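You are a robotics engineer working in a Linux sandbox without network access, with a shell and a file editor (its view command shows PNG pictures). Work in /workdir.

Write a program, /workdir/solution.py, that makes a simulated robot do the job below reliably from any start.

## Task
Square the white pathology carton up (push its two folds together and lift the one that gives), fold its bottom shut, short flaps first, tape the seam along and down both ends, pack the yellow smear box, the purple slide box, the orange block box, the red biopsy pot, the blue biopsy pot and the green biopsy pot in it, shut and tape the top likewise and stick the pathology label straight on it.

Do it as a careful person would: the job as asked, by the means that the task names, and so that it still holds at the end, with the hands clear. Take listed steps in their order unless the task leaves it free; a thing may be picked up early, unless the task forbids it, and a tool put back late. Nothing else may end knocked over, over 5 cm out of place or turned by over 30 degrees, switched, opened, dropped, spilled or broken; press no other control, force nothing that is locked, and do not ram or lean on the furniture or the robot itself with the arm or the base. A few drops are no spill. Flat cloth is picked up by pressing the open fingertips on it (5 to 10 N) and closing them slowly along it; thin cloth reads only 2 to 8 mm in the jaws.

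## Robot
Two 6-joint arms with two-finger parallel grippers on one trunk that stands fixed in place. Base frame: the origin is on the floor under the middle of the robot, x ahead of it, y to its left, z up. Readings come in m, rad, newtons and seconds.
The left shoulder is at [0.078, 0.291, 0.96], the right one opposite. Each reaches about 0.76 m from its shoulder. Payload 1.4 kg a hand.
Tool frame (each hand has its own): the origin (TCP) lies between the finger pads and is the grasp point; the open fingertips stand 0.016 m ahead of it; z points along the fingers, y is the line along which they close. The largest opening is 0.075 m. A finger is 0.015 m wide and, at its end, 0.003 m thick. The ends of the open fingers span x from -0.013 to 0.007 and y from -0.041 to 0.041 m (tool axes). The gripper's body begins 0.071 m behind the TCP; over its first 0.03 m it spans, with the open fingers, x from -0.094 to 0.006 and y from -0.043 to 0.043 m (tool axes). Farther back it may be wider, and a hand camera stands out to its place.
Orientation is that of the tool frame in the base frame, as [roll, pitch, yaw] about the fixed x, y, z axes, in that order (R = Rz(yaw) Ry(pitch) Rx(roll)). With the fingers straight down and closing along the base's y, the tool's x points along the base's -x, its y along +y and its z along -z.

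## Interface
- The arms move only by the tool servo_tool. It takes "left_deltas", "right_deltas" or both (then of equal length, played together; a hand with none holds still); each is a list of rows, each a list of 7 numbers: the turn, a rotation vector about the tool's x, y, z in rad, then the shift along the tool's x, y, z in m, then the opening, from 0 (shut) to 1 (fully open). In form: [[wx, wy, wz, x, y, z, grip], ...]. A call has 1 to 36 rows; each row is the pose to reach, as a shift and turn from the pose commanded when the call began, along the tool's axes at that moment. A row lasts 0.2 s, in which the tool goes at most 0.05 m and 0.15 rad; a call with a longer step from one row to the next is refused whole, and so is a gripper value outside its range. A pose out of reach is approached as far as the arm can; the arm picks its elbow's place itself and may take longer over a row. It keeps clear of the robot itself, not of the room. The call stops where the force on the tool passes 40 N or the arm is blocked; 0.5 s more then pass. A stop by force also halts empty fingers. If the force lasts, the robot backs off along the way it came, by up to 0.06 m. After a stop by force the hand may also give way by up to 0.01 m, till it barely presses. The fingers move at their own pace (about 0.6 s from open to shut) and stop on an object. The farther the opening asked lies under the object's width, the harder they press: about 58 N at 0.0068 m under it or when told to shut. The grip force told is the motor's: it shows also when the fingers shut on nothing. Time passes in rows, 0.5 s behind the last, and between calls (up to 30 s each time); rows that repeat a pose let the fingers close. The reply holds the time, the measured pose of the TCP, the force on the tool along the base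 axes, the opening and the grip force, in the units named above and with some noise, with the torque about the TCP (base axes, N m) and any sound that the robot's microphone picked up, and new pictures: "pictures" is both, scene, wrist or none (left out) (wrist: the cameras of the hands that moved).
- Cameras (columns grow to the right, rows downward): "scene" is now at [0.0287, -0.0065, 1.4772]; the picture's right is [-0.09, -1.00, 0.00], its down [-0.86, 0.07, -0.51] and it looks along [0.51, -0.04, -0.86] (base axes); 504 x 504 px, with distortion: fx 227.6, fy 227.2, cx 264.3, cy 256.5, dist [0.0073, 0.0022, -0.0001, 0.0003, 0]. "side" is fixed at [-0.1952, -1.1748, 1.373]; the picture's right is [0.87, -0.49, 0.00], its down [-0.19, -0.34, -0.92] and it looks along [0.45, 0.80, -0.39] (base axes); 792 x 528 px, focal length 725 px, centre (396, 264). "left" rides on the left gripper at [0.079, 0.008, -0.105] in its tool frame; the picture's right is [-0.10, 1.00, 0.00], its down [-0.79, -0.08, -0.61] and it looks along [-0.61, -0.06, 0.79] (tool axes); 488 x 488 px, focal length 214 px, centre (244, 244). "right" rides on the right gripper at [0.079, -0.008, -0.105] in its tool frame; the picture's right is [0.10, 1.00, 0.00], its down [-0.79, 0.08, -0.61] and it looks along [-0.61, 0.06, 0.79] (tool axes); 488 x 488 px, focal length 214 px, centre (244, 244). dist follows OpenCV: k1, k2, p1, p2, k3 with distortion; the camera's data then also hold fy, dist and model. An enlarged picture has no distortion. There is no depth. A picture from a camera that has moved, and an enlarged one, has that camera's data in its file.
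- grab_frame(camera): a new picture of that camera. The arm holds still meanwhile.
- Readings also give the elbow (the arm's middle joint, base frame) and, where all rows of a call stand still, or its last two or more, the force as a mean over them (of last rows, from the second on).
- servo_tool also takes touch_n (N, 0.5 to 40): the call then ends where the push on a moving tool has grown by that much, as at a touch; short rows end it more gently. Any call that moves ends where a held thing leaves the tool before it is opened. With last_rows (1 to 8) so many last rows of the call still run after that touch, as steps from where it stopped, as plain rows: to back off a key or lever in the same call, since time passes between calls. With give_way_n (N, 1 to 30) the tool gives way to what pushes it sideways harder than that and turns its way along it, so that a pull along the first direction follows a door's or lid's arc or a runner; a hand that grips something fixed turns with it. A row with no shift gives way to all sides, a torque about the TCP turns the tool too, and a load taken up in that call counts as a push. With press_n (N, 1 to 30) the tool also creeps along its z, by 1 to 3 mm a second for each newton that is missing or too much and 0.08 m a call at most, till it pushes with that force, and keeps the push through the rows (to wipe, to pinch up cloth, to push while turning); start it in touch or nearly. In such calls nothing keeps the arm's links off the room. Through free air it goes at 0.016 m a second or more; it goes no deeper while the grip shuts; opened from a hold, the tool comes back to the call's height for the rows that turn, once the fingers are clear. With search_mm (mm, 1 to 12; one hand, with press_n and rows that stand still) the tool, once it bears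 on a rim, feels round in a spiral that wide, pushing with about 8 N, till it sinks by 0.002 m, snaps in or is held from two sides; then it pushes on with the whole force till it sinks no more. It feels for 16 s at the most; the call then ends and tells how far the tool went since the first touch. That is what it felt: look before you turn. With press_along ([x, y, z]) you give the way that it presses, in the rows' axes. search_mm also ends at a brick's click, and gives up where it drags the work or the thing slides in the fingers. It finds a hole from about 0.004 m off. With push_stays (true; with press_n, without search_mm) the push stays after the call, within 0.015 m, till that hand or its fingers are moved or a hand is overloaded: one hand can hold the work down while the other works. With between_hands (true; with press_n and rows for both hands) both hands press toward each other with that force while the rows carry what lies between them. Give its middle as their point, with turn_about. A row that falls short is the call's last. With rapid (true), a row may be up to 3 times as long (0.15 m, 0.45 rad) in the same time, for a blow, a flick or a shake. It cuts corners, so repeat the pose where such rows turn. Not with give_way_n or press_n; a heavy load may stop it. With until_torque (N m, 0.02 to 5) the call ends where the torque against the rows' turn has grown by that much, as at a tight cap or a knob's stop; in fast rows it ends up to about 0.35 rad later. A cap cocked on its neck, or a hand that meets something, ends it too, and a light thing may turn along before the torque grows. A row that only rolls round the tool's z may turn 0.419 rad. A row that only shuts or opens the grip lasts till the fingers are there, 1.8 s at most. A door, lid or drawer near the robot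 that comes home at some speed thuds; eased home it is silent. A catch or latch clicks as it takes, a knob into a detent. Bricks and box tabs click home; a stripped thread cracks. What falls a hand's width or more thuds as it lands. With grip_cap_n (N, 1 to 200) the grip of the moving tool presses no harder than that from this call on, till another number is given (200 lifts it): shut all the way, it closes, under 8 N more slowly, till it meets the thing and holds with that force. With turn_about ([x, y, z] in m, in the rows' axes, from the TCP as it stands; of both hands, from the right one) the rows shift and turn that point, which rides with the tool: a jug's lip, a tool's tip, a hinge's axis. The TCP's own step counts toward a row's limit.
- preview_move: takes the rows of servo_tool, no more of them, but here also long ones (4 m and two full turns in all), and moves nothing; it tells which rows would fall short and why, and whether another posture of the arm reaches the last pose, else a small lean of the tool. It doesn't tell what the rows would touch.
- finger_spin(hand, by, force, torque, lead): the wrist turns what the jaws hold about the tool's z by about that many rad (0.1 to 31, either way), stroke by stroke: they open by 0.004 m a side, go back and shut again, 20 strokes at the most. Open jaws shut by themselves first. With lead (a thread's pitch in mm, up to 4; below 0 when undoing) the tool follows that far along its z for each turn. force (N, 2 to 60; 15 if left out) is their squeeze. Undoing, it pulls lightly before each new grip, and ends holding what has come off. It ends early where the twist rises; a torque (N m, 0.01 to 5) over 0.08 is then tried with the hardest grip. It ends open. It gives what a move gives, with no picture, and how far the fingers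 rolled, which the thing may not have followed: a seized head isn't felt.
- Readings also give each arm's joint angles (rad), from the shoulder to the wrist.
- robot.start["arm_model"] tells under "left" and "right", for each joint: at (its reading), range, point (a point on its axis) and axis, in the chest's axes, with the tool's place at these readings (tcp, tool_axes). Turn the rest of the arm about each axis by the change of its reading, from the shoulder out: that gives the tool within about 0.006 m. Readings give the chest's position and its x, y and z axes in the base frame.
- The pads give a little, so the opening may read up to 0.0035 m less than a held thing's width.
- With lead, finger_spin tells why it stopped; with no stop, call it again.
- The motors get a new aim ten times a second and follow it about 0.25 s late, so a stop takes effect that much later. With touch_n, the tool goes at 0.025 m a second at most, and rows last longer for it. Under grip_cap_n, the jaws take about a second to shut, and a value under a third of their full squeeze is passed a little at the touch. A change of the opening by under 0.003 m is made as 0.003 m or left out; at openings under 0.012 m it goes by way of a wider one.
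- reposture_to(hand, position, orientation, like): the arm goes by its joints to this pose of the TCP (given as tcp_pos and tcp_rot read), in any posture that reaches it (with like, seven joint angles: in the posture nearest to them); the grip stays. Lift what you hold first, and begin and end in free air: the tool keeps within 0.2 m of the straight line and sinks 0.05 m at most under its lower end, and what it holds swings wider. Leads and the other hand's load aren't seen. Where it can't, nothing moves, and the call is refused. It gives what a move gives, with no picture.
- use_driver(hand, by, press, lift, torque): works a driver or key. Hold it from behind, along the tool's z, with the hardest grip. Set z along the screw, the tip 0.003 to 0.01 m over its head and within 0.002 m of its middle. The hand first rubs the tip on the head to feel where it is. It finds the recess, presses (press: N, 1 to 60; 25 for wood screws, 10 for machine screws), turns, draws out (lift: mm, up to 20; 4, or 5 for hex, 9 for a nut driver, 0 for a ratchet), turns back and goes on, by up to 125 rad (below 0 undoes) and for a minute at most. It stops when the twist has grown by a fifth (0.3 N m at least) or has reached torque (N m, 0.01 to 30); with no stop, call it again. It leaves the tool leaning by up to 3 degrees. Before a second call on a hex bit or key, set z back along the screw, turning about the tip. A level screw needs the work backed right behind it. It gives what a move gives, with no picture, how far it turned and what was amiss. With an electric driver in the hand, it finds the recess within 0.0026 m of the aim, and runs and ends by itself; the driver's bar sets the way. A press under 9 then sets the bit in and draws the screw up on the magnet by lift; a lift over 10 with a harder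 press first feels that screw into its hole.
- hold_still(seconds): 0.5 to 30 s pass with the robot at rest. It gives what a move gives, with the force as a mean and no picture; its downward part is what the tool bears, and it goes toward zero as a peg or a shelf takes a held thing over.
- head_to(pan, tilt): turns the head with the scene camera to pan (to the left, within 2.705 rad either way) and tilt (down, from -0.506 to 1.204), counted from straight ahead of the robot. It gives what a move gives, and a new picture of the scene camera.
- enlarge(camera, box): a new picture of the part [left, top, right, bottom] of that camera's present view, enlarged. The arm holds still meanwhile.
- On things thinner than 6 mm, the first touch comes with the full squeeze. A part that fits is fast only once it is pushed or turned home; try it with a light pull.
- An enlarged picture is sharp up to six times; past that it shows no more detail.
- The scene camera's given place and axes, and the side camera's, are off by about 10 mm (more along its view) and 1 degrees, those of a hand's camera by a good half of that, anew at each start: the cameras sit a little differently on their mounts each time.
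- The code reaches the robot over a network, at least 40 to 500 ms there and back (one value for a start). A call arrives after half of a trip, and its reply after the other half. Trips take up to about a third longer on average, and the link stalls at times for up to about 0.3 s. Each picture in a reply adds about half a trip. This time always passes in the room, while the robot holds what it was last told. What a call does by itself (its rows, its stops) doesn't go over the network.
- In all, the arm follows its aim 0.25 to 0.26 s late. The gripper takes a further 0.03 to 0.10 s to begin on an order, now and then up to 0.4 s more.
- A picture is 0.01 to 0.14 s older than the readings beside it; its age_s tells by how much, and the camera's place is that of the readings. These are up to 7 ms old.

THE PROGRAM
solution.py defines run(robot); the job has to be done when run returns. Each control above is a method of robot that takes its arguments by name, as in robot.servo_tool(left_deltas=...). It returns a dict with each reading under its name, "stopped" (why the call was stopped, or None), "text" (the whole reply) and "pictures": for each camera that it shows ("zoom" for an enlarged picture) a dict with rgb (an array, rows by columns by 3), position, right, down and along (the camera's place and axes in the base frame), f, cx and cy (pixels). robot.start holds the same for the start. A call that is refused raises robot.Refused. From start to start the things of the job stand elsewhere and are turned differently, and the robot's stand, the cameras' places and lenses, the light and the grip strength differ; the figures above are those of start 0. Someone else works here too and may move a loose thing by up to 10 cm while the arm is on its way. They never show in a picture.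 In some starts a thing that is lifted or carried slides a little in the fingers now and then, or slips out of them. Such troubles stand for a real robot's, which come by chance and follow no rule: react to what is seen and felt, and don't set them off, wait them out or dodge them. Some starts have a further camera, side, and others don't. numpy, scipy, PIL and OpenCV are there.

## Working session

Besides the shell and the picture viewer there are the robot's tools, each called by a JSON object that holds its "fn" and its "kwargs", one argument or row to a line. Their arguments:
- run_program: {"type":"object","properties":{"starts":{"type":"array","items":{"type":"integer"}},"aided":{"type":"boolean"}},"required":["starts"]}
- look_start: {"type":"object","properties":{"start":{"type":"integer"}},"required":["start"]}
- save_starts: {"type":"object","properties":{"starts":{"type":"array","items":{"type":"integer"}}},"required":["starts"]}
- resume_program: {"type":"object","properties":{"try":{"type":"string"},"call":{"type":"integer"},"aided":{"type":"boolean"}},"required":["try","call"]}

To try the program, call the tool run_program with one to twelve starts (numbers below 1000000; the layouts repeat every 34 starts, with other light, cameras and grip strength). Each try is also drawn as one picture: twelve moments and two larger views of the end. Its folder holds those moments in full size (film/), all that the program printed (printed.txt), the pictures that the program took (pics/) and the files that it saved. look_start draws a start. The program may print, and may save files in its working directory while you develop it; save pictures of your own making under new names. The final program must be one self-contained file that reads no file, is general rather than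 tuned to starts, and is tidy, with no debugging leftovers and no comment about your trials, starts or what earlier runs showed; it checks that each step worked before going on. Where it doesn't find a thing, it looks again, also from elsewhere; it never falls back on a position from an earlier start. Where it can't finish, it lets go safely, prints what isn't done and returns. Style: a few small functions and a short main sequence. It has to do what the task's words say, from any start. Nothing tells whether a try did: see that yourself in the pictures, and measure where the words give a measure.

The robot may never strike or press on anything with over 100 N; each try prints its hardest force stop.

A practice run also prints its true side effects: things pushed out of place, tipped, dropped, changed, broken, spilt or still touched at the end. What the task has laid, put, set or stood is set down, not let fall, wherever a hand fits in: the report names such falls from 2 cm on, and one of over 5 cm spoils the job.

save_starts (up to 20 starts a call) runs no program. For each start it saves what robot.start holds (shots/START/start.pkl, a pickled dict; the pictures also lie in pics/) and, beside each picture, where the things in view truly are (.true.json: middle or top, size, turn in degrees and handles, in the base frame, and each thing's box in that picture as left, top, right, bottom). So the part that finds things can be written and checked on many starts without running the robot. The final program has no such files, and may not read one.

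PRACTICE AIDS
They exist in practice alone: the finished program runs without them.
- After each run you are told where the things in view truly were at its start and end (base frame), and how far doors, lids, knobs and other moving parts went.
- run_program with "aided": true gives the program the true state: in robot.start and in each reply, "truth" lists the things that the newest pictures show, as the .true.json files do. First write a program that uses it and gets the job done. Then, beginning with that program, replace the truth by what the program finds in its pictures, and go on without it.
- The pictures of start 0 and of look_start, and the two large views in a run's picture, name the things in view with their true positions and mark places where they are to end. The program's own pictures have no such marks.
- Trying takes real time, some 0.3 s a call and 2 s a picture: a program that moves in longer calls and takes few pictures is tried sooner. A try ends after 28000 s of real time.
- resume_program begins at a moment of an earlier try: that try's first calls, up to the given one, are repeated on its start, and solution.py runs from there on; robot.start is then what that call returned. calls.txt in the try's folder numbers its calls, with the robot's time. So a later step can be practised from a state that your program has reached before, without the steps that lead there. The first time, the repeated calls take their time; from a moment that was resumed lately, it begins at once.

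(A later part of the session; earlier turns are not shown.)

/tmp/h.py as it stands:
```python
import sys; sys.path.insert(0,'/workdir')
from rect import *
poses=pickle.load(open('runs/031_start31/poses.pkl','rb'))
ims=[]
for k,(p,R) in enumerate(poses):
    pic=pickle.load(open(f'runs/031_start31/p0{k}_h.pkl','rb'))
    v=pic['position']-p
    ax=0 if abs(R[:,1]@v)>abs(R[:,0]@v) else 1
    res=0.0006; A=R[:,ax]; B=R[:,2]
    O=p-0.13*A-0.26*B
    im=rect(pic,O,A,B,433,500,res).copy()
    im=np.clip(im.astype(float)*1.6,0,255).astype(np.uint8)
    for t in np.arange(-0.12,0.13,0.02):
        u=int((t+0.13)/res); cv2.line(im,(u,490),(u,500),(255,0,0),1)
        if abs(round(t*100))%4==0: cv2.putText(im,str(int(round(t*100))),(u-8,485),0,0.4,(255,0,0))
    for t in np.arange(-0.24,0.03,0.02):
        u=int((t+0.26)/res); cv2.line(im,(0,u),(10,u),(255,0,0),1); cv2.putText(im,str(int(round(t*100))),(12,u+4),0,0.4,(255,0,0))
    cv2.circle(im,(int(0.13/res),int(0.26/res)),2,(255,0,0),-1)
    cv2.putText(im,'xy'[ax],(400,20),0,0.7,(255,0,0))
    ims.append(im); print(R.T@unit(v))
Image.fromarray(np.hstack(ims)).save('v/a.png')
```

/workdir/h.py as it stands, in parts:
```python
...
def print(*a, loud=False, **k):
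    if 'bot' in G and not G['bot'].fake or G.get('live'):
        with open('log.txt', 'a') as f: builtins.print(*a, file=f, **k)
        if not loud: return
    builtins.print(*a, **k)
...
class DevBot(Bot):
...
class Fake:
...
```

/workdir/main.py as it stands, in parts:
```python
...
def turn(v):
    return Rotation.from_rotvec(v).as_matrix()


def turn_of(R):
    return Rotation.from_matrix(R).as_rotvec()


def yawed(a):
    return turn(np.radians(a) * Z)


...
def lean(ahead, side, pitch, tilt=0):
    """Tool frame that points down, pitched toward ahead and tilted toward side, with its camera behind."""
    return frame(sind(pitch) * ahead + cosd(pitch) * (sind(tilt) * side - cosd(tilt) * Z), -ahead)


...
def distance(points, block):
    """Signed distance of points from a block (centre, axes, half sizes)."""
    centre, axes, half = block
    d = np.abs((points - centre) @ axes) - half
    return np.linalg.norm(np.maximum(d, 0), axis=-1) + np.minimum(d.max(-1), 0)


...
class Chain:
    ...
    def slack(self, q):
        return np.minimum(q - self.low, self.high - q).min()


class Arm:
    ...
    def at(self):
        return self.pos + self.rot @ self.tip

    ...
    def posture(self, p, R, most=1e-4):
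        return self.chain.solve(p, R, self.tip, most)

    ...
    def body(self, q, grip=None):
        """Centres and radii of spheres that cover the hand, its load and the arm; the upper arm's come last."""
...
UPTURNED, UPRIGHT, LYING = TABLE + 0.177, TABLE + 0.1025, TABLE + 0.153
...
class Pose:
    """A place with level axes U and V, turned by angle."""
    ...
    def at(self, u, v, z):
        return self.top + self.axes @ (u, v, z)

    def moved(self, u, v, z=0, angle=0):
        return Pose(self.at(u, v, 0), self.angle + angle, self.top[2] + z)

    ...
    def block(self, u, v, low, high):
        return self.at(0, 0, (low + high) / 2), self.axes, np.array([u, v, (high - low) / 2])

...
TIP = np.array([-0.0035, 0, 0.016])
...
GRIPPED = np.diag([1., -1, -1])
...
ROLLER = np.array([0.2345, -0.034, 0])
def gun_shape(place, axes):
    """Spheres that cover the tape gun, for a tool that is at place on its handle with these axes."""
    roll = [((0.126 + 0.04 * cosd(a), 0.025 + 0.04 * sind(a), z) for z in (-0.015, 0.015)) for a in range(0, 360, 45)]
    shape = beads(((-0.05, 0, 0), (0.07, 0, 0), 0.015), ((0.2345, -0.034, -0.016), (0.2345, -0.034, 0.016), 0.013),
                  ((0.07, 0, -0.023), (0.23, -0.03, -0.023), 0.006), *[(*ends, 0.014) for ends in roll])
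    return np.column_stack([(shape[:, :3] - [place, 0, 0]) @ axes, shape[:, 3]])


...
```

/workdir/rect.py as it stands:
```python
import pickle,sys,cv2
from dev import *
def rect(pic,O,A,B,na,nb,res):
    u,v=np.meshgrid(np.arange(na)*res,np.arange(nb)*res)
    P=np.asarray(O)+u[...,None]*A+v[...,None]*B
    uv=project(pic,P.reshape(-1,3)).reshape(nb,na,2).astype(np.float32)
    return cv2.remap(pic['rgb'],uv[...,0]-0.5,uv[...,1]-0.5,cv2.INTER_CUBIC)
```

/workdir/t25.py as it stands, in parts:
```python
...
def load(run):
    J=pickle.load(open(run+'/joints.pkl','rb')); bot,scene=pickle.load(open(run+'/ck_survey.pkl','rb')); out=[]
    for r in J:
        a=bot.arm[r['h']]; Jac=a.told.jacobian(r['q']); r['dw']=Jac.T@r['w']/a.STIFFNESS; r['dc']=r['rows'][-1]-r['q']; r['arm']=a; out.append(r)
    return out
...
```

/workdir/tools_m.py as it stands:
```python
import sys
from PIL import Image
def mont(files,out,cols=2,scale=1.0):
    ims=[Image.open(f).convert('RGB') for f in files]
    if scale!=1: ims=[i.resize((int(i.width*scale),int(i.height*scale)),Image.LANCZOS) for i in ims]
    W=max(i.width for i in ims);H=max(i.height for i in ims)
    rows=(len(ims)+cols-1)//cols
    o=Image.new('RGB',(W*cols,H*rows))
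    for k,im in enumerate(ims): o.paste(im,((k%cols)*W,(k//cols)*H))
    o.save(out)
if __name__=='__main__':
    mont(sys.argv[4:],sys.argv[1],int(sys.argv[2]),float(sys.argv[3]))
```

```bash
cd /workdir && for s in 43 57 40 39; do echo "== $s"; grep -E " tape (tape_dow|roll_alo)" runs/110_start$s/trace.txt | tail -n +17 | head -17 | cut -d' ' -f1,3- | cut -c1-170; done; python tools_m.py /tmp/a.png 3 0.8 runs/110_start43/p064_beside.png runs/110_start43/p065_rolled.png runs/110_start43/p068_taped.png runs/110_start39/p067_beside.png runs/110_start39/p068_rolled.png runs/110_start49/p065_rolled.png
```

```text
== 43
447 roll_alo:1743 r[422 19 928]e[0 -3 -1]F[0 0 -8]w22 q[93 0 219 -57 155 -71][0 0 0 0 1 0] 
448 tape_dow:1783 r[409 36 939]e[3 3 11]F[0 0 0]w22 q[99 -1 219 -60 160 -71][0 -1 0 -3 1 -1] 
449 tape_dow:1785 r[394 45 924]e[0 3 2]F[0 0 0]w22 q[112 6 224 -71 172 -84][0 0 1 -2 0 0] 
450 tape_dow:1786 r[392 43 895]e[-1 1 0]F[0 0 0]w22 q[122 24 233 -96 183 -105][0 -1 1 0 -1 0] 
451 tape_dow:1791 l[478 56 916]e[-7 2 -4]F[-3 2 -18]w0 q[22 54 174 10 59 4][0 0 0 4 -1 1] 
452 roll_alo:1743 r[395 37 895]e[2 -5 -1]F[2 -1 -2]w22 q[122 25 233 -97 184 -107][0 0 1 -1 1 -1] 
453 roll_alo:1743 r[401 27 893]e[4 -12 -3]F[5 -3 -2]w22 q[120 24 233 -95 184 -107][-1 0 0 1 2 -1] rip
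454 roll_alo:1743 r[412 11 877]e[7 -23 -8]F[5 -3 -2]w22 q[115 25 237 -97 180 -105][-3 -1 2 4 0 0] 
455 roll_alo:1743 r[427 20 877]e[6 -3 2]F[5 -3 -2]w22 q[110 26 240 -106 168 -105][-3 -2 2 0 -5 0] 
456 roll_alo:1743 r[431 27 876]e[5 8 11]F[5 -3 -2]w22 q[109 31 241 -115 168 -106][-1 -1 1 -4 -4 -1] 
457 roll_alo:1743 r[429 18 854]e[3 -1 -2]F[5 -3 -2]w22 q[110 36 241 -117 171 -105][-1 1 0 -2 -1 0] 
459 tape_dow:1796 r[445 -6 859]e[16 -24 3]F[3 -2 0]w22 q[97 24 240 -103 164 -92][-3 0 1 -2 3 -4] 
461 tape_dow:1796 r[446 -3 860]e[18 -21 5]F[3 -2 0]w22 q[89 18 237 -94 155 -78][-3 0 1 -3 2 -4] snap
463 tape_dow:1800 r[422 32 967]e[10 3 11]F[0 0 0]w22 q[74 -4 201 -39 133 -39][-2 0 0 -4 -3 0] 
== 57
461 roll_alo:1743 r[431 23 931]e[0 -3 0]F[0 0 -8]w22 q[93 0 217 -55 160 -59][0 0 0 1 0 0] 
462 tape_dow:1783 r[417 41 943]e[2 4 12]F[0 0 0]w22 q[100 -1 218 -59 167 -60][1 -1 0 -3 1 0] rip
463 tape_dow:1785 r[404 49 929]e[0 3 4]F[0 0 0]w22 q[113 6 223 -70 179 -74][1 0 0 -2 1 -1] 
464 tape_dow:1786 r[402 48 896]e[-2 2 -4]F[0 0 0]w22 q[123 25 232 -97 189 -94][1 1 0 -2 0 0] 
465 tape_dow:1786 r[407 45 906]e[3 -1 7]F[0 0 1]w22 q[123 25 232 -101 191 -97][1 1 0 -5 3 -3] 
466 tape_dow:1786 r[401 44 895]e[-2 -2 -4]F[0 0 -1]w22 q[123 25 232 -97 191 -94][1 1 0 -2 2 0] 
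467 tape_dow:1791 l[491 60 915]e[-4 3 -5]F[-3 2 -18]w0 q[18 61 162 25 53 8][0 0 1 3 1 -1] 
468 roll_alo:1743 r[402 31 885]e[-2 -15 -14]F[2 -1 -2]w22 q[122 25 233 -94 193 -95][0 2 1 1 4 0] 
469 roll_alo:1743 r[418 13 892]e[9 -28 -7]F[5 -3 -2]w22 q[117 23 234 -94 191 -96][-3 0 2 2 4 -1] snap, rip
470 roll_alo:1743 r[448 -7 883]e[20 -35 -6]F[5 -3 -2]w22 q[106 24 238 -99 180 -95][-7 -1 2 2 0 -1] 
== 40
505 roll_alo:1743 r[425 25 927]e[-1 -1 0]F[0 0 -8]w22 q[100 -4 221 -63 163 -62][0 0 0 1 0 0] rip
506 tape_dow:1783 r[411 38 935]e[1 1 8]F[0 0 0]w22 q[106 -4 221 -64 170 -64][1 -1 0 0 1 -1] 
507 tape_dow:1785 r[399 45 925]e[1 -1 4]F[0 0 0]w22 q[119 3 226 -77 182 -77][0 -1 1 -1 1 -1] 
508 tape_dow:1786 r[397 45 895]e[-1 -1 -1]F[0 0 0]w22 q[129 21 235 -103 192 -98][0 -1 0 1 0 0] 
509 tape_dow:1791 l[485 61 916]e[-4 2 -4]F[-3 2 -18]w0 q[19 56 171 15 52 0][0 0 1 1 0 0] 
510 roll_alo:1743 r[401 29 890]e[3 -18 -6]F[2 -1 -2]w22 q[128 22 236 -102 195 -100][-1 0 1 2 3 -2] 
511 roll_alo:1743 r[419 11 887]e[11 -29 -9]F[5 -3 -2]w22 q[122 21 238 -101 191 -100][-3 1 1 3 3 -2] rip
512 roll_alo:1743 r[446 -15 870]e[17 -39 -15]F[5 -3 -2]w22 q[110 21 243 -107 180 -97][-8 0 3 3 -1 0] 
== 39
485 roll_alo:1743 r[426 20 924]e[-1 -3 -3]F[0 0 -8]w22 q[101 -5 224 -67 168 -62][0 0 0 1 0 0] rip
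486 tape_dow:1783 r[416 39 934]e[5 4 10]F[0 0 0]w22 q[108 -4 223 -72 175 -63][0 0 0 -4 1 -2] 
487 tape_dow:1785 r[397 44 918]e[-2 -1 0]F[0 0 0]w22 q[121 3 228 -83 188 -76][1 0 1 -2 1 0] 
488 tape_dow:1786 r[398 45 890]e[-1 0 -2]F[0 0 0]w22 q[131 24 235 -110 197 -97][0 0 1 -1 0 0] 
489 tape_dow:1791 l[491 55 919]e[0 2 -1]F[-3 2 -18]w0 q[20 61 160 26 52 4][0 0 0 1 1 0] 
490 roll_alo:1743 r[401 32 888]e[2 -13 -4]F[2 -1 -2]w22 q[130 24 235 -108 200 -98][-1 0 1 0 2 -1] 
491 roll_alo:1743 r[405 30 885]e[-1 -9 -7]F[5 -4 -2]w22 q[128 22 237 -108 195 -97][0 0 2 1 0 0] rip
492 roll_alo:1743 r[413 34 880]e[3 -2 -2]F[5 -4 -2]w22 q[125 24 238 -112 190 -97][-2 -1 1 1 -4 0] 
493 roll_alo:1743 r[413 35 872]e[1 2 0]F[5 -4 -2]w22 q[125 28 240 -120 190 -97][-1 -1 1 -1 -2 0] rip
494 roll_alo:1743 r[413 36 861]e[0 2 -1]F[5 -4 -2]w22 q[125 32 240 -124 191 -97][0 0 0 -1 -1 0] 
495 roll_alo:1743 r[412 36 854]e[1 1 2]F[5 -4 -2]w22 q[126 36 240 -128 193 -97][0 0 0 -1 0 0] 
497 tape_dow:1796 r[411 36 855]e[0 1 3]F[3 -2 0]w22 q[118 22 241 -115 185 -79][0 0 0 -1 1 1] 
499 tape_dow:1796 r[412 38 856]e[1 3 4]F[3 -2 0]w22 q[110 15 240 -106 178 -66][1 0 0 -2 2 -1] snap
501 tape_dow:1800 r[405 46 961]e[10 -1 9]F[0 0 0]w22 q[91 -12 208 -49 162 -30][-1 0 0 -3 3 0] 
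```

View /tmp/a.png

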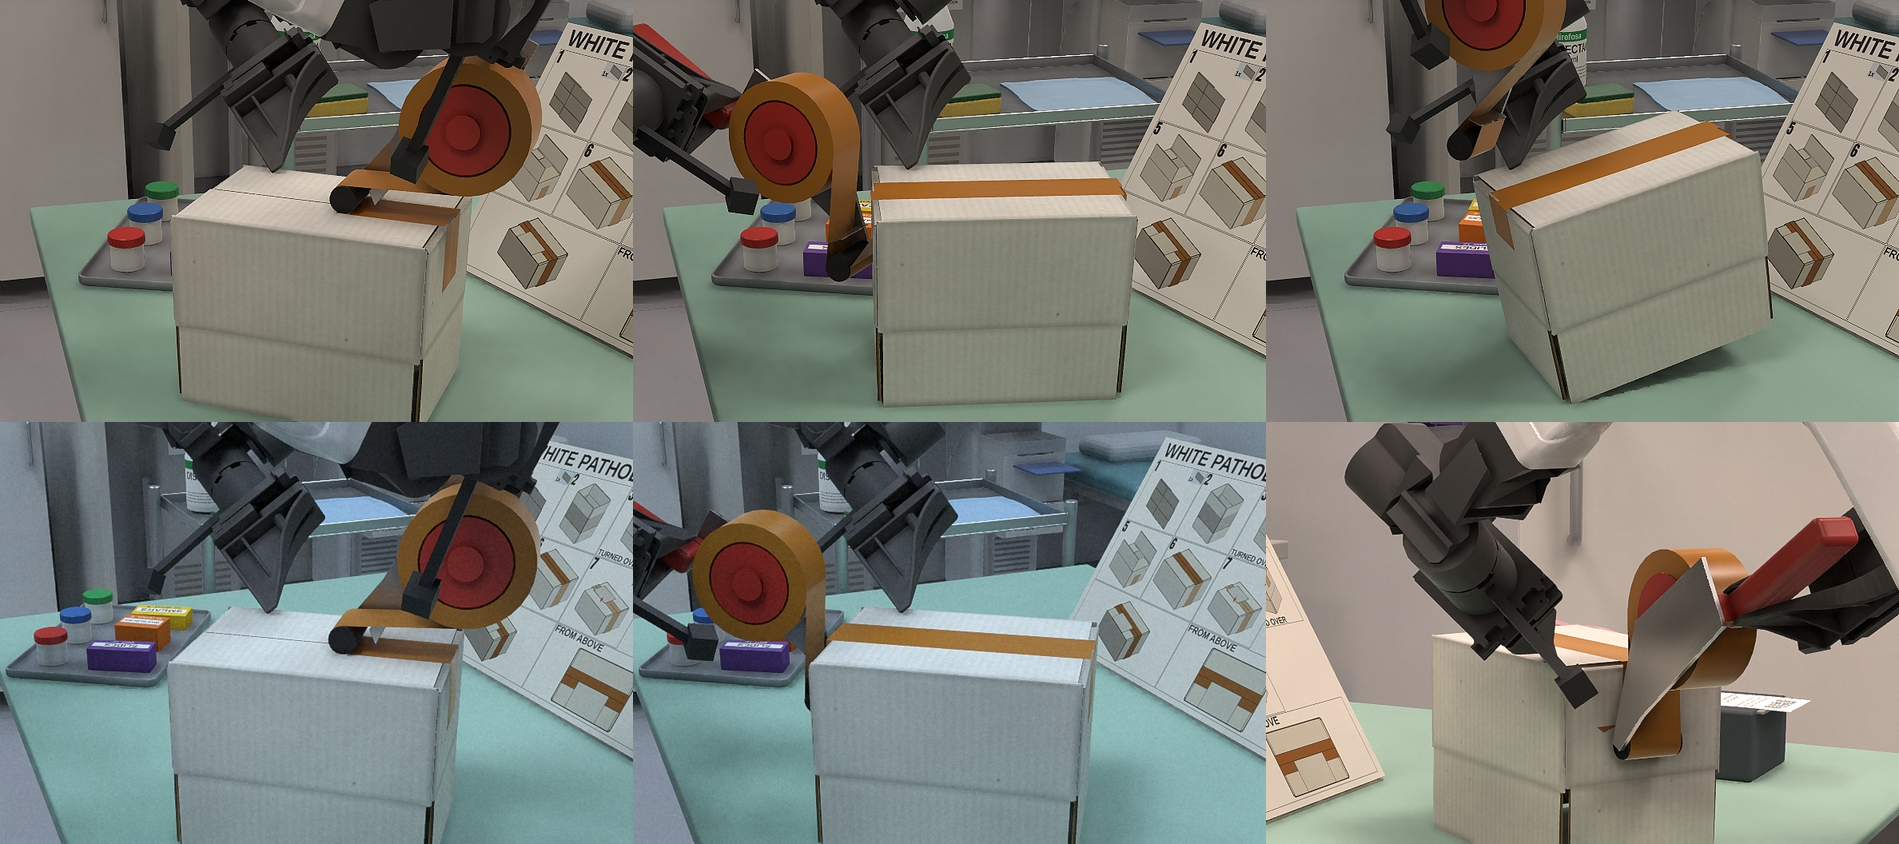

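```bash
cd /workdir && for r in 109 110; do for d in runs/${r}_start*; do echo -n "${d#runs/}: "; grep -h -E " rolled " $d/log.txt | sed -E 's/rip//g; s/   [0-9]+ rolled .*\] (-?[0-9.]+) [0-9]+ l/ yaw \1 l/' | cut -c1-100 | tr '\n' '|'; echo; done; done
```

```text
109_start0: [1 2 1][-10 -3 -5][-13 -18 -12][-3 -20 -18][-2 -20 -8][3 -19 4][5 -19 8] yaw -30.0 l[5 8 -4] r[3 4 8|[2 2 4][-12 1 -8][-8 -3 -7][1 -4 -1][2 -3 0][0 -3 -4]snap[1 -2 1] yaw 139.0 l[0 1 -2] r[1 1 1]|
109_start12: [0 0 2][-5 1 0][-8 -7 -11][0 -8 -6][1 -7 3][3 -7 0][2 -6 2] yaw -39.0 l[1 5 -3] r[2 2 2]|[1 2 -1][-7 -1 -3][-8 -5 -9][1 -4 -4][2 -4 -3][0 -4 0][2 -3 2]snap yaw 140.0 l[-1 3 -1] r[1 1 2]|
109_start19: [-3 3 -1][-10 0 0][-9 -7 -3][4 -7 -2][7 -7 0][5 -7 3][3 -6 3] yaw -36.0 l[-2 1 -2] r[2 3 3]|[-3 -1 -1][-6 0 0][-6 -4 -4][3 -3 -4][3 -2 -3][2 -2 1]snap[1 -2 2] yaw 145.0 l[-4 0 -2] r[1 1 2]|
109_start2: [-1 2 -2][-8 -2 -4][-5 -8 -7][3 -7 -1][6 -7 6][3 -7 2][1 -7 0] yaw -38.0 l[-4 4 -3] r[1 1 0]|[-1 1 1][-5 0 1][-4 -3 -2][1 -3 -2][0 -3 -4][0 -2 1][-2 -2 -3]snap yaw 140.0 l[-4 3 -3] r[-1 -1 -3]|
109_start23: 
109_start26: [1 2 -2][-8 0 -4][-5 -4 -4][0 -4 -3][1 -3 -4][0 -3 0][1 -3 1] yaw -36.0 l[-2 1 -2] r[0 1 1]|[1 0 -2][-4 0 -2][-4 -4 -4][0 -4 -2][1 -3 -4][0 -3 1][-1 -3 -2]snap yaw 142.0 l[-2 2 -1] r[0 -1 -2]|
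109_start28: [3 5 -3][-10 -2 -6][-6 -7 -5][1 -7 -4][2 -7 -2][2 -7 -1][2 -6 1] yaw -36.0 l[2 7 -3] r[1 1 1]|[-2 1 -2][-9 0 -3][-12 -6 -10][0 -5 -7][1 -5 -5][-1 -5 -2]snap[0 -5 1] yaw 142.0 l[0 3 -3] r[0 0 1]|
109_start33: [0 4 -4][-10 -3 -2][-8 -9 -10][4 -9 -2][6 -9 2][2 -9 0][0 -8 2] yaw -39.0 l[0 3 -1] r[0 0 2]|
109_start5: [11 -7 24][-1 1 0][-10 8 -2][-15 -11 -6][-1 -16 -17][-1 -16 -8][1 -15 -1][2 -14 5] yaw -32.0 l[3 9 -|
109_start9: [6 5 8][-1 3 8][-4 -2 8][1 -1 -3][0 -1 -2][0 -1 0][1 -1 0] yaw -36.0 l[-3 0 -4] r[0 1 0]|
110_start39: [0 1 -2][-9 -1 -4][-7 -6 -7][1 -9 -2][2 -9 0][2 -8 -1][2 -8 2] yaw -35.0 l[1 3 -1] r[1 1 2]|[-1 1 -3][-9 -1 -3][-8 -5 -7][1 -6 -2][3 -5 -1][2 -4 1]snap[0 -5 1] yaw 143.0 l[-1 1 -1] r[0 0 1]|
110_start40: 
110_start43: [0 1 0][-3 4 -1][-8 -6 -3][-15 -25 -8][1 -32 2][9 -32 11][1 -34 -2] yaw -11.0 l[-1 7 -4] r[1 1 -2]|
110_start49: [0 3 -1][-12 0 -8][-9 -9 -7][1 -9 -5][4 -9 -3][3 -9 6][0 -8 -1] yaw -32.0 l[-1 2 -4] r[0 0 -1]|[-3 0 -4][-7 -1 -1][-7 -6 -4][2 -6 -3][2 -5 -4][-1 -5 -1]snap[0 -5 1] yaw 145.0 l[-2 2 -3] r[0 0 1]|
110_start54: [-2 0 -2][-9 4 -12][-11 0 -12]snap[0 -2 0][1 -3 6][2 -3 -2][2 -3 1] yaw -35.0 l[-4 2 0] r[1 2 1]|[1 2 1][-9 0 -4][-5 -5 -6][0 -6 -1][3 -6 0][1 -6 0][0 -6 0] yaw -32.0 l[-3 1 0] r[0 0 0]|[2 2 -1][-5 1 -1][-5 -3 -4][2 -2 -5][1 -2 -2][0 -2 0]snap[0 -2 1] yaw 143.0 l[-3 1 0] r[0 0 1]|
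110_start55: 
110_start57: 
110_start59: [-1 2 -1][-7 5 -6][-8 0 -6][-1 -3 -1][1 -3 -1][2 -3 2][2 -3 2] yaw -35.0 l[-5 3 -4] r[1 2 2]|[0 1 1][-6 -2 1][-5 -6 -4][3 -5 -4][2 -5 -2][-1 -5 -2]snap[0 -4 0] yaw 144.0 l[-2 2 -3] r[0 0 0]|
110_start60: [0 0 0][-11 -5 -4][-6 -13 -8][3 -16 -1][5 -16 3][4 -15 1][0 -15 2] yaw -33.0 l[-1 3 -1] r[0 0 2]|[-1 0 0][-8 -1 -4][-6 -5 -5][4 -5 -3][3 -4 0][2 -4 0]snap[0 -4 0] yaw 145.0 l[0 1 -1] r[0 0 0]|
110_start62: [0 -1 2][-6 -1 0][-6 -7 -3][1 -7 -3][3 -6 -6][1 -6 3][-1 -6 -1] yaw -36.0 l[-2 1 -3] r[0 0 -1]|
110_start66: [-1 0 -4][-11 -1 -10][-6 -5 -8][0 -9 -1][3 -9 3][3 -9 2][3 -8 3] yaw -32.0 l[-5 1 -2] r[2 3 3]|[-5 1 -3][-8 1 -1][-8 -7 0][6 -7 -2][5 -7 -2][0 -7 -1]snap[1 -6 2] yaw 144.0 l[-3 1 -1] r[1 1 2]|
110_start67: [-4 0 -4][-9 1 -5][-3 -4 -4][5 -4 2][6 -4 3][1 -4 1][0 -4 1] yaw -34.0 l[-3 1 -2] r[0 0 1]|
```

```bash
cd /workdir && cat > s14.py <<'E'
import pickle, sys, itertools
import h
from h import *
def setup(n):
    start = pickle.load(open(f'shots/{n}/start.pkl', 'rb')); robot = Fake(start); bot = DevBot(robot); robot.bot = bot; return bot
bot = setup(0); L, R = bot.arm['left'], bot.arm['right']; L.tip = TIP
def rights(box, roll, steep=58):
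    out = []
    for droop in (0.04, 0.14):
        lie = GRIPPED.T @ turn([0, droop, 0]); R.tip = -0.05 * lie[:, 0] + lie @ ROLLER; half = GRIPPED @ turn(turn_of(GRIPPED @ lie) / 2); R.cargo = gun_shape(0.05, lie.T)
        gun = lambda t: turn(np.radians(np.interp(t, [38, 55], [0, roll])) * box.V) @ np.column_stack([-Z, -box.V, -box.U]) @ yawed(t) @ half.T
        for v, z, t in ((0.133, -0.018, steep), (0.12, -0.02, steep), (0.12, -0.06, steep), (0.12, -0.06, 40), (0.12, -0.06, 32), (0.14, -0.06, 42), (0.14, 0.04, 20)):
            q = R.posture(box.at(0, v, z), gun(t))
            if q is not None: out.append(R.body(q, 0.3))
            else: builtins.print('unreach', v, z, t)
    return np.concatenate([o[0] for o in out]), np.concatenate([o[1] for o in out])
for height, roll in ((UPTURNED, -1), (UPTURNED, 5), (UPRIGHT, 6)):
    box = Pose((0.508, -0.025), 54, height); c, r = rights(box, roll); builtins.print(height, roll)
    for u, v in ((0.063, 0.05), (0.063, 0.065), (0.035, 0.06), (0.035, 0.03), (0.02, 0.04), (0.02, 0.02), (0.0, 0.02), (0.02, -0.01), (0.0, -0.02)):
        res = []
        for skew, pitch, tilt in [(-18, 56, -45)] + list(itertools.product((-35, -18, 0), (35, 45, 56, 66), (-30, -45, -60))):
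            askew = box.moved(0, 0, 0, skew); q = L.posture(box.at(u, v, 0.003), lean(-askew.V, askew.U, pitch, tilt))
            if q is None: res.append((-1, -1, -1, -1, skew, pitch, tilt)); continue
            cl, rl = L.body(q, 0); d = np.linalg.norm(c[:, None] - cl, axis=-1) - r[:, None] - rl
            top = (distance(cl, box.block(0.0765, 0.1115, -0.2, 0)) - rl); n = len(L.FINGER) * 2
            res.append((min(d[:, -16:].min(), d[:, :-16].min(), top[n:].min() + 0.01), d[:, -16:].min(), d[:, :-16].min(), L.chain.slack(q), skew, pitch, tilt))
        builtins.print('  ', u, v, np.round(res[0][1:4], 3), np.round(max(res), 3))
E
python s14.py
```

```text
0.917 -1
   0.063 0.05 [0.055 0.06  0.507] [  0.055   0.055   0.06    0.507 -18.     56.    -45.   ]
   0.063 0.065 [0.061 0.053 0.498] [  0.054   0.06    0.054   0.42  -35.     66.    -30.   ]
   0.035 0.06 [0.058 0.034 0.54 ] [  0.041   0.043   0.041   0.531 -35.     56.    -30.   ]
   0.035 0.03 [0.044 0.03  0.557] [  0.044   0.044   0.049   0.477 -35.     66.    -30.   ]
   0.02 0.04 [0.047 0.016 0.574] [  0.033   0.039   0.039   0.367 -35.     66.    -45.   ]
   0.02 0.02 [0.039 0.015 0.584] [  0.031   0.031   0.054   0.255 -35.     56.    -60.   ]
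   0.0 0.02 [ 0.034 -0.004  0.615] [  0.024   0.034   0.024   0.534 -35.     66.    -30.   ]
   0.02 -0.01 [0.024 0.014 0.599] [  0.017   0.022   0.056   0.412 -35.     56.    -45.   ]
   0.0 -0.02 [ 0.016 -0.005  0.632] [  0.005   0.005   0.018   0.601 -18.     45.    -45.   ]
0.917 5
   0.063 0.05 [0.044 0.053 0.507] [  0.051   0.054   0.051   0.685 -18.     56.    -30.   ]
   0.063 0.065 [0.052 0.053 0.498] [  0.052   0.052   0.053   0.498 -18.     56.    -45.   ]
   0.035 0.06 [0.049 0.026 0.54 ] [  0.037   0.049   0.037   0.46  -35.     66.    -30.   ]
   0.035 0.03 [0.034 0.025 0.557] [  0.033   0.033   0.049   0.477 -35.     66.    -30.   ]
   0.02 0.04 [0.04  0.01  0.574] [  0.032   0.039   0.032   0.493 -35.     66.    -30.   ]
   0.02 0.02 [0.029 0.01  0.584] [  0.028   0.028   0.04    0.504 -35.     66.    -30.   ]
   0.0 0.02 [ 0.029 -0.009  0.615] [  0.02    0.028   0.02    0.534 -35.     66.    -30.   ]
   0.02 -0.01 [0.011 0.012 0.599] [  0.012   0.02    0.013   0.779 -18.     56.    -30.   ]
   0.0 -0.02 [ 0.004 -0.005  0.632] [ -0.001  -0.001   0.022   0.397 -18.     45.    -60.   ]
0.8425 6
   0.063 0.05 [0.058 0.052 0.507] [  0.058   0.058   0.062   0.429 -35.     66.    -30.   ]
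   0.063 0.065 [0.064 0.053 0.498] [  0.055   0.064   0.055   0.42  -35.     66.    -30.   ]
   0.035 0.06 [0.063 0.025 0.54 ] [  0.042   0.053   0.042   0.531 -35.     56.    -30.   ]
   0.035 0.03 [0.05  0.023 0.557] [  0.045   0.05    0.049   0.477 -35.     66.    -30.   ]
   0.02 0.04 [0.055 0.009 0.574] [  0.04    0.045   0.04    0.552 -35.     56.    -30.   ]
   0.02 0.02 [0.046 0.009 0.584] [  0.033   0.035   0.053   0.558 -35.     56.    -30.   ]
   0.0 0.02 [ 0.041 -0.01   0.615] [  0.024   0.037   0.033   0.578 -35.     56.    -30.   ]
   0.02 -0.01 [0.033 0.012 0.599] [  0.018   0.027   0.029   0.792 -18.     45.    -30.   ]
   0.0 -0.02 [ 0.028 -0.005  0.632] [  0.012   0.016   0.012   0.816 -18.     45.    -30.   ]
```

```bash
cd /workdir && awk '/== longs /,/== tape /' runs/110_start54/log.txt | grep -v "fit " | cut -c1-200 | head -12; python tools_m.py /tmp/a.png 4 0.8 $(ls runs/110_start54/p0[6-7]*_{beside,rolled,taped,tape}.png | grep -v fit_ | head -4) $(ls runs/110_start57/p06[6-9]*.png | head -4)
```

```text
== longs 433
   65 held  bbf=90 bw=91 fbf=90 lbf=90 ltf=0 lw=89 rbf=90 [0.442, -0.103, 0.866] -37.0 90 l[-4 -1 -5] r[-5 -1 0]
   true-model H, C, roller [1 -1 -3] [2 -3 -3] [4 -6 -3]
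[-2 7 4][1 9 9]rip[1 9 -1][-1 9 -2]rip[-1 8 0][-3 1 5]rip[0 -1 3][2 -10 3][4 -4 3]rip[3 -3 3]rip[1 0 4]rip   71 beside  bbf=90 bw=91 fbf=90 lbf=90 lw=89 rbf=90 [0.442, -0.103, 0.866] -37.0 90 l[-2 1 1
[0 2 3]rip[-4 3 2]rip[0 3 1]rip[-2 8 -1]rip[-2 0 -3][-3 -3 -5]rip   steep 58
[-2 0 -2][-9 4 -12][-11 0 -12]snap[0 -2 0][1 -3 6][2 -3 -2]rip[2 -3 1]   72 rolled  bbf=90 bw=91 fbf=90 lbf=90 lw=89 rbf=90 [0.448, -0.103, 0.866] -35.0 90 l[-4 2 0] r[1 2 1]
   73 cut 48  bbf=90 bw=91 fbf=90 lbf=90 ltf=0 lw=89 [0.45, -0.103, 0.866] -35.0 90 l[-4 2 0] r[3 5 5]
   74 cut 40 snap bbf=90 bw=91 fbf=90 lbf=90 ltf=0 lw=89 [0.451, -0.103, 0.866] -35.0 90 l[-4 2 0] r[3 5 7]
   75 taped  bbf=90 bw=91 fbf=90 lbf=90 ltf=0 lw=89 [0.451, -0.103, 0.867] -34.0 90 l[-4 2 0] r[8 -1 8]
   77 tape [0.9  0.07]
   RETRY 533 tape tape:1827 the seam is not taped
   81 held  bbf=90 bw=91 fbf=90 ftf=-0 lbf=90 ltf=0 lw=89 [0.454, -0.1, 0.866] -35.0 90 l[-18 6 -6] r[0 1 -5]
```

View /tmp/a.png

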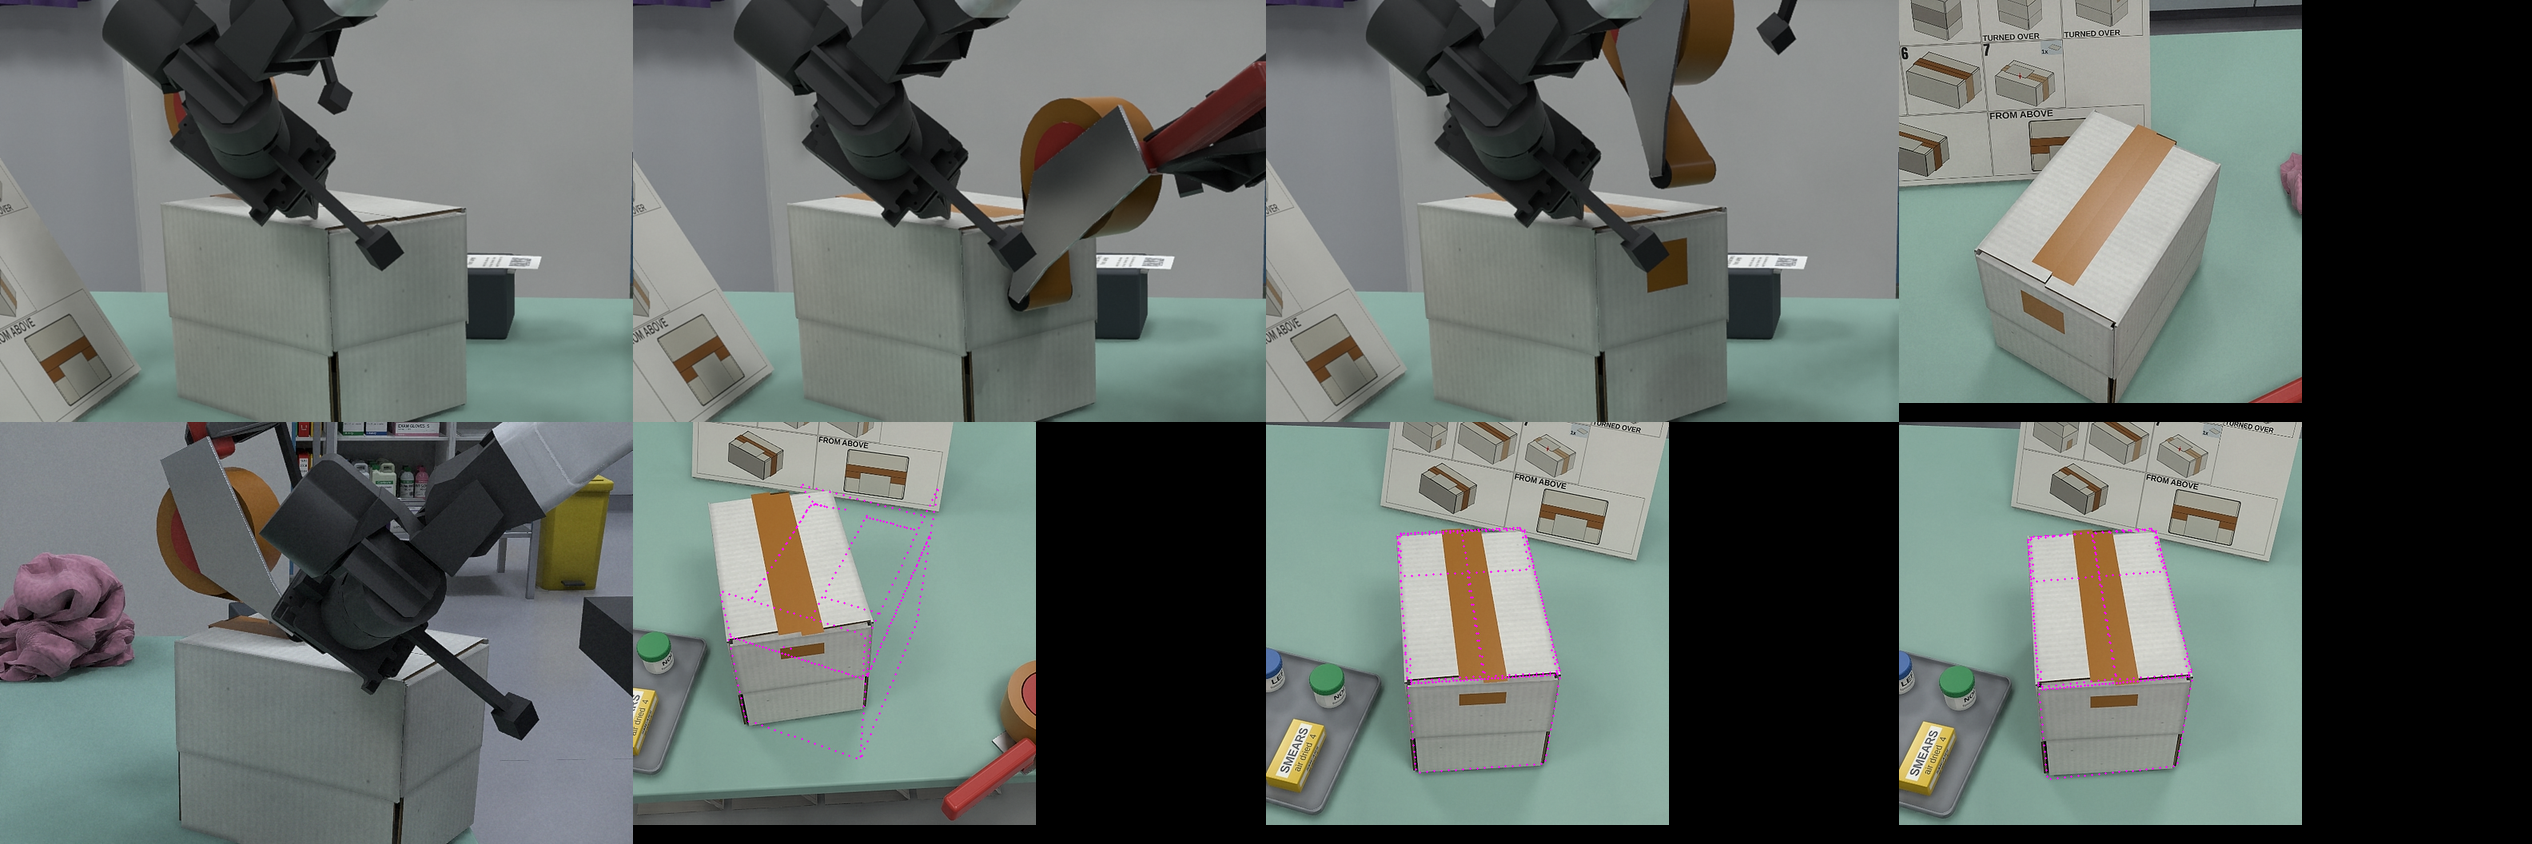

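```bash
cd /workdir && awk '/== longs /,/FAIL/' runs/110_start55/log.txt | cut -c1-170 | head -24; grep -E "^41[0-9] " runs/110_start55/trace.txt | cut -c1-200; ls runs/110_start55/film | head -20
```

```text
== longs 387
   58 held  bbf=90 bw=91 fbf=90 lbf=90 ltf=0 lw=89 rbf=90 [0.454, -0.102, 0.866] -40.0 90 l[-5 5 -9] r[-3 1 1]
   fit 60 tape gun 0.92/153 [372 -204 -59] 
   fit 61 close 0.95/151 [373 -206 -58 -4] 
   NOTE 417 tape ['stopped in row 14 (right hand): the held thing left the tool; the commanded pose is now the measured one']
   SOUND 417 tape thud
   RETRY 418 tape tape:1815 stopped in row 14 (right hand): the held thing left the tool
   fit 62 carton2 0.25/405 [514 -16 41 27 36 103 84 89] 
   way 7 left [1, 1, 48]
   70 held  bbf=90 bw=90 fbf=90 ftf=1 lbf=90 ltf=-0 lw=90 [0.491, -0.108, 0.866] -28.0 90 l[-7 6 -9] r[-3 2 0]
   fit 72 tape gun 0.07/145 [400 -231 -53] 
   fit 73 tape gun 0.41/130 [657 -439 -53] 
   fit 74 tape gun 0.37/130 [658 -438 -53] 
   fit 75 tape gun 0.37/140 [597 -413 -60] 
   fit 76 tape gun 0.04/151 [343 -228 -54] 
   fit 77 tape gun 0.47/133 [624 -451 -44] 
   fit 78 tape gun 0.42/133 [624 -450 -45] 
   fit 79 tape gun 0.39/132 [652 -440 -51] 
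   RETRY 500 tape tape:1813 fetch_gu:1724 turn_gun:1709 take_gun:1666 approach:1171 find_gun:1030 locate:942 the tape gun is not seen
   fit 80 carton2 0.64/390 [504 -29 61 -1 87 85 85 86] 
   fit 81 carton2 0.64/390 [504 -29 61 -1 86 85 84 85] 
   83 held  bbf=90 bw=90 fbf=90 ftf=2 lbf=90 ltf=-0 lw=90 [0.468, -0.1, 0.866] -28.0 90 l[-10 -1 -9]
   fit 85 tape gun 0.06/140 [401 -232 -53] 
   fit 86 tape gun 0.46/133 [624 -452 -44] 
410 tape take_gun:1666 r[402 -248 817]e[2 0 2]F[0 0 0]w68 q[30 37 206 67 159 -186][0 0 -1 0 0 0] 
411 tape take_gun:1666 r[399 -248 815]e[0 0 0]F[0 0 0]w68 q[30 37 207 66 159 -186][0 0 0 0 0 0] 
412 tape take_gun:1669 r[397 -249 765]e[-2 -1 0]F[0 0 0]w68 q[30 50 213 48 159 -187][0 0 1 0 0 -1] 
413 tape take_gun:1670 r[399 -249 764]e[-1 -1 -1]F[0 0 0]w68 q[30 50 213 47 159 -186][0 0 0 0 0 0] 
414 tape take_gun:1671 r[398 -249 764]e[-1 -1 -1]F[0 0 0]w22 q[30 50 213 47 159 -185][0 0 0 0 0 0] 
415 tape take_gun:1674 r[401 -249 800]e[1 -1 0]F[0 0 0]w22 q[30 41 208 61 160 -185][0 0 -1 0 1 1] 
416 tape tape:1815 r[541 -280 873]e[-31 -51 -34]F[0 0 0]w22 q[-14 46 140 21 78 -37][12 -25 7 72 34 -78] 
417 tape tape:1815 r[580 -232 915]e[8 -4 8]F[0 0 0]w0 q[-27 70 133 -56 44 42][-1 -1 -1 -5 0 2] thud
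418 tape after_st:353 l[450 1 917]e[-6 5 -10]F[0 0 -18]w52 q[65 43 158 50 154 -4][0 0 2 1 1 1] 
419 tape withdraw:1200 r[580 -232 915]e[0 0 0]F[0 0 0]w22 q[-27 70 132 -56 44 42][0 0 0 0 0 0] 
00_0s.png
01_666s.png
02_757s.png
03_795s.png
04_849s.png
05_861s.png
06_922s.png
07_980s.png
08_1021s.png
09_1052s.png
10_1058s.png
11_1095s.png
```

View /workdir/runs/110_start55/film.png

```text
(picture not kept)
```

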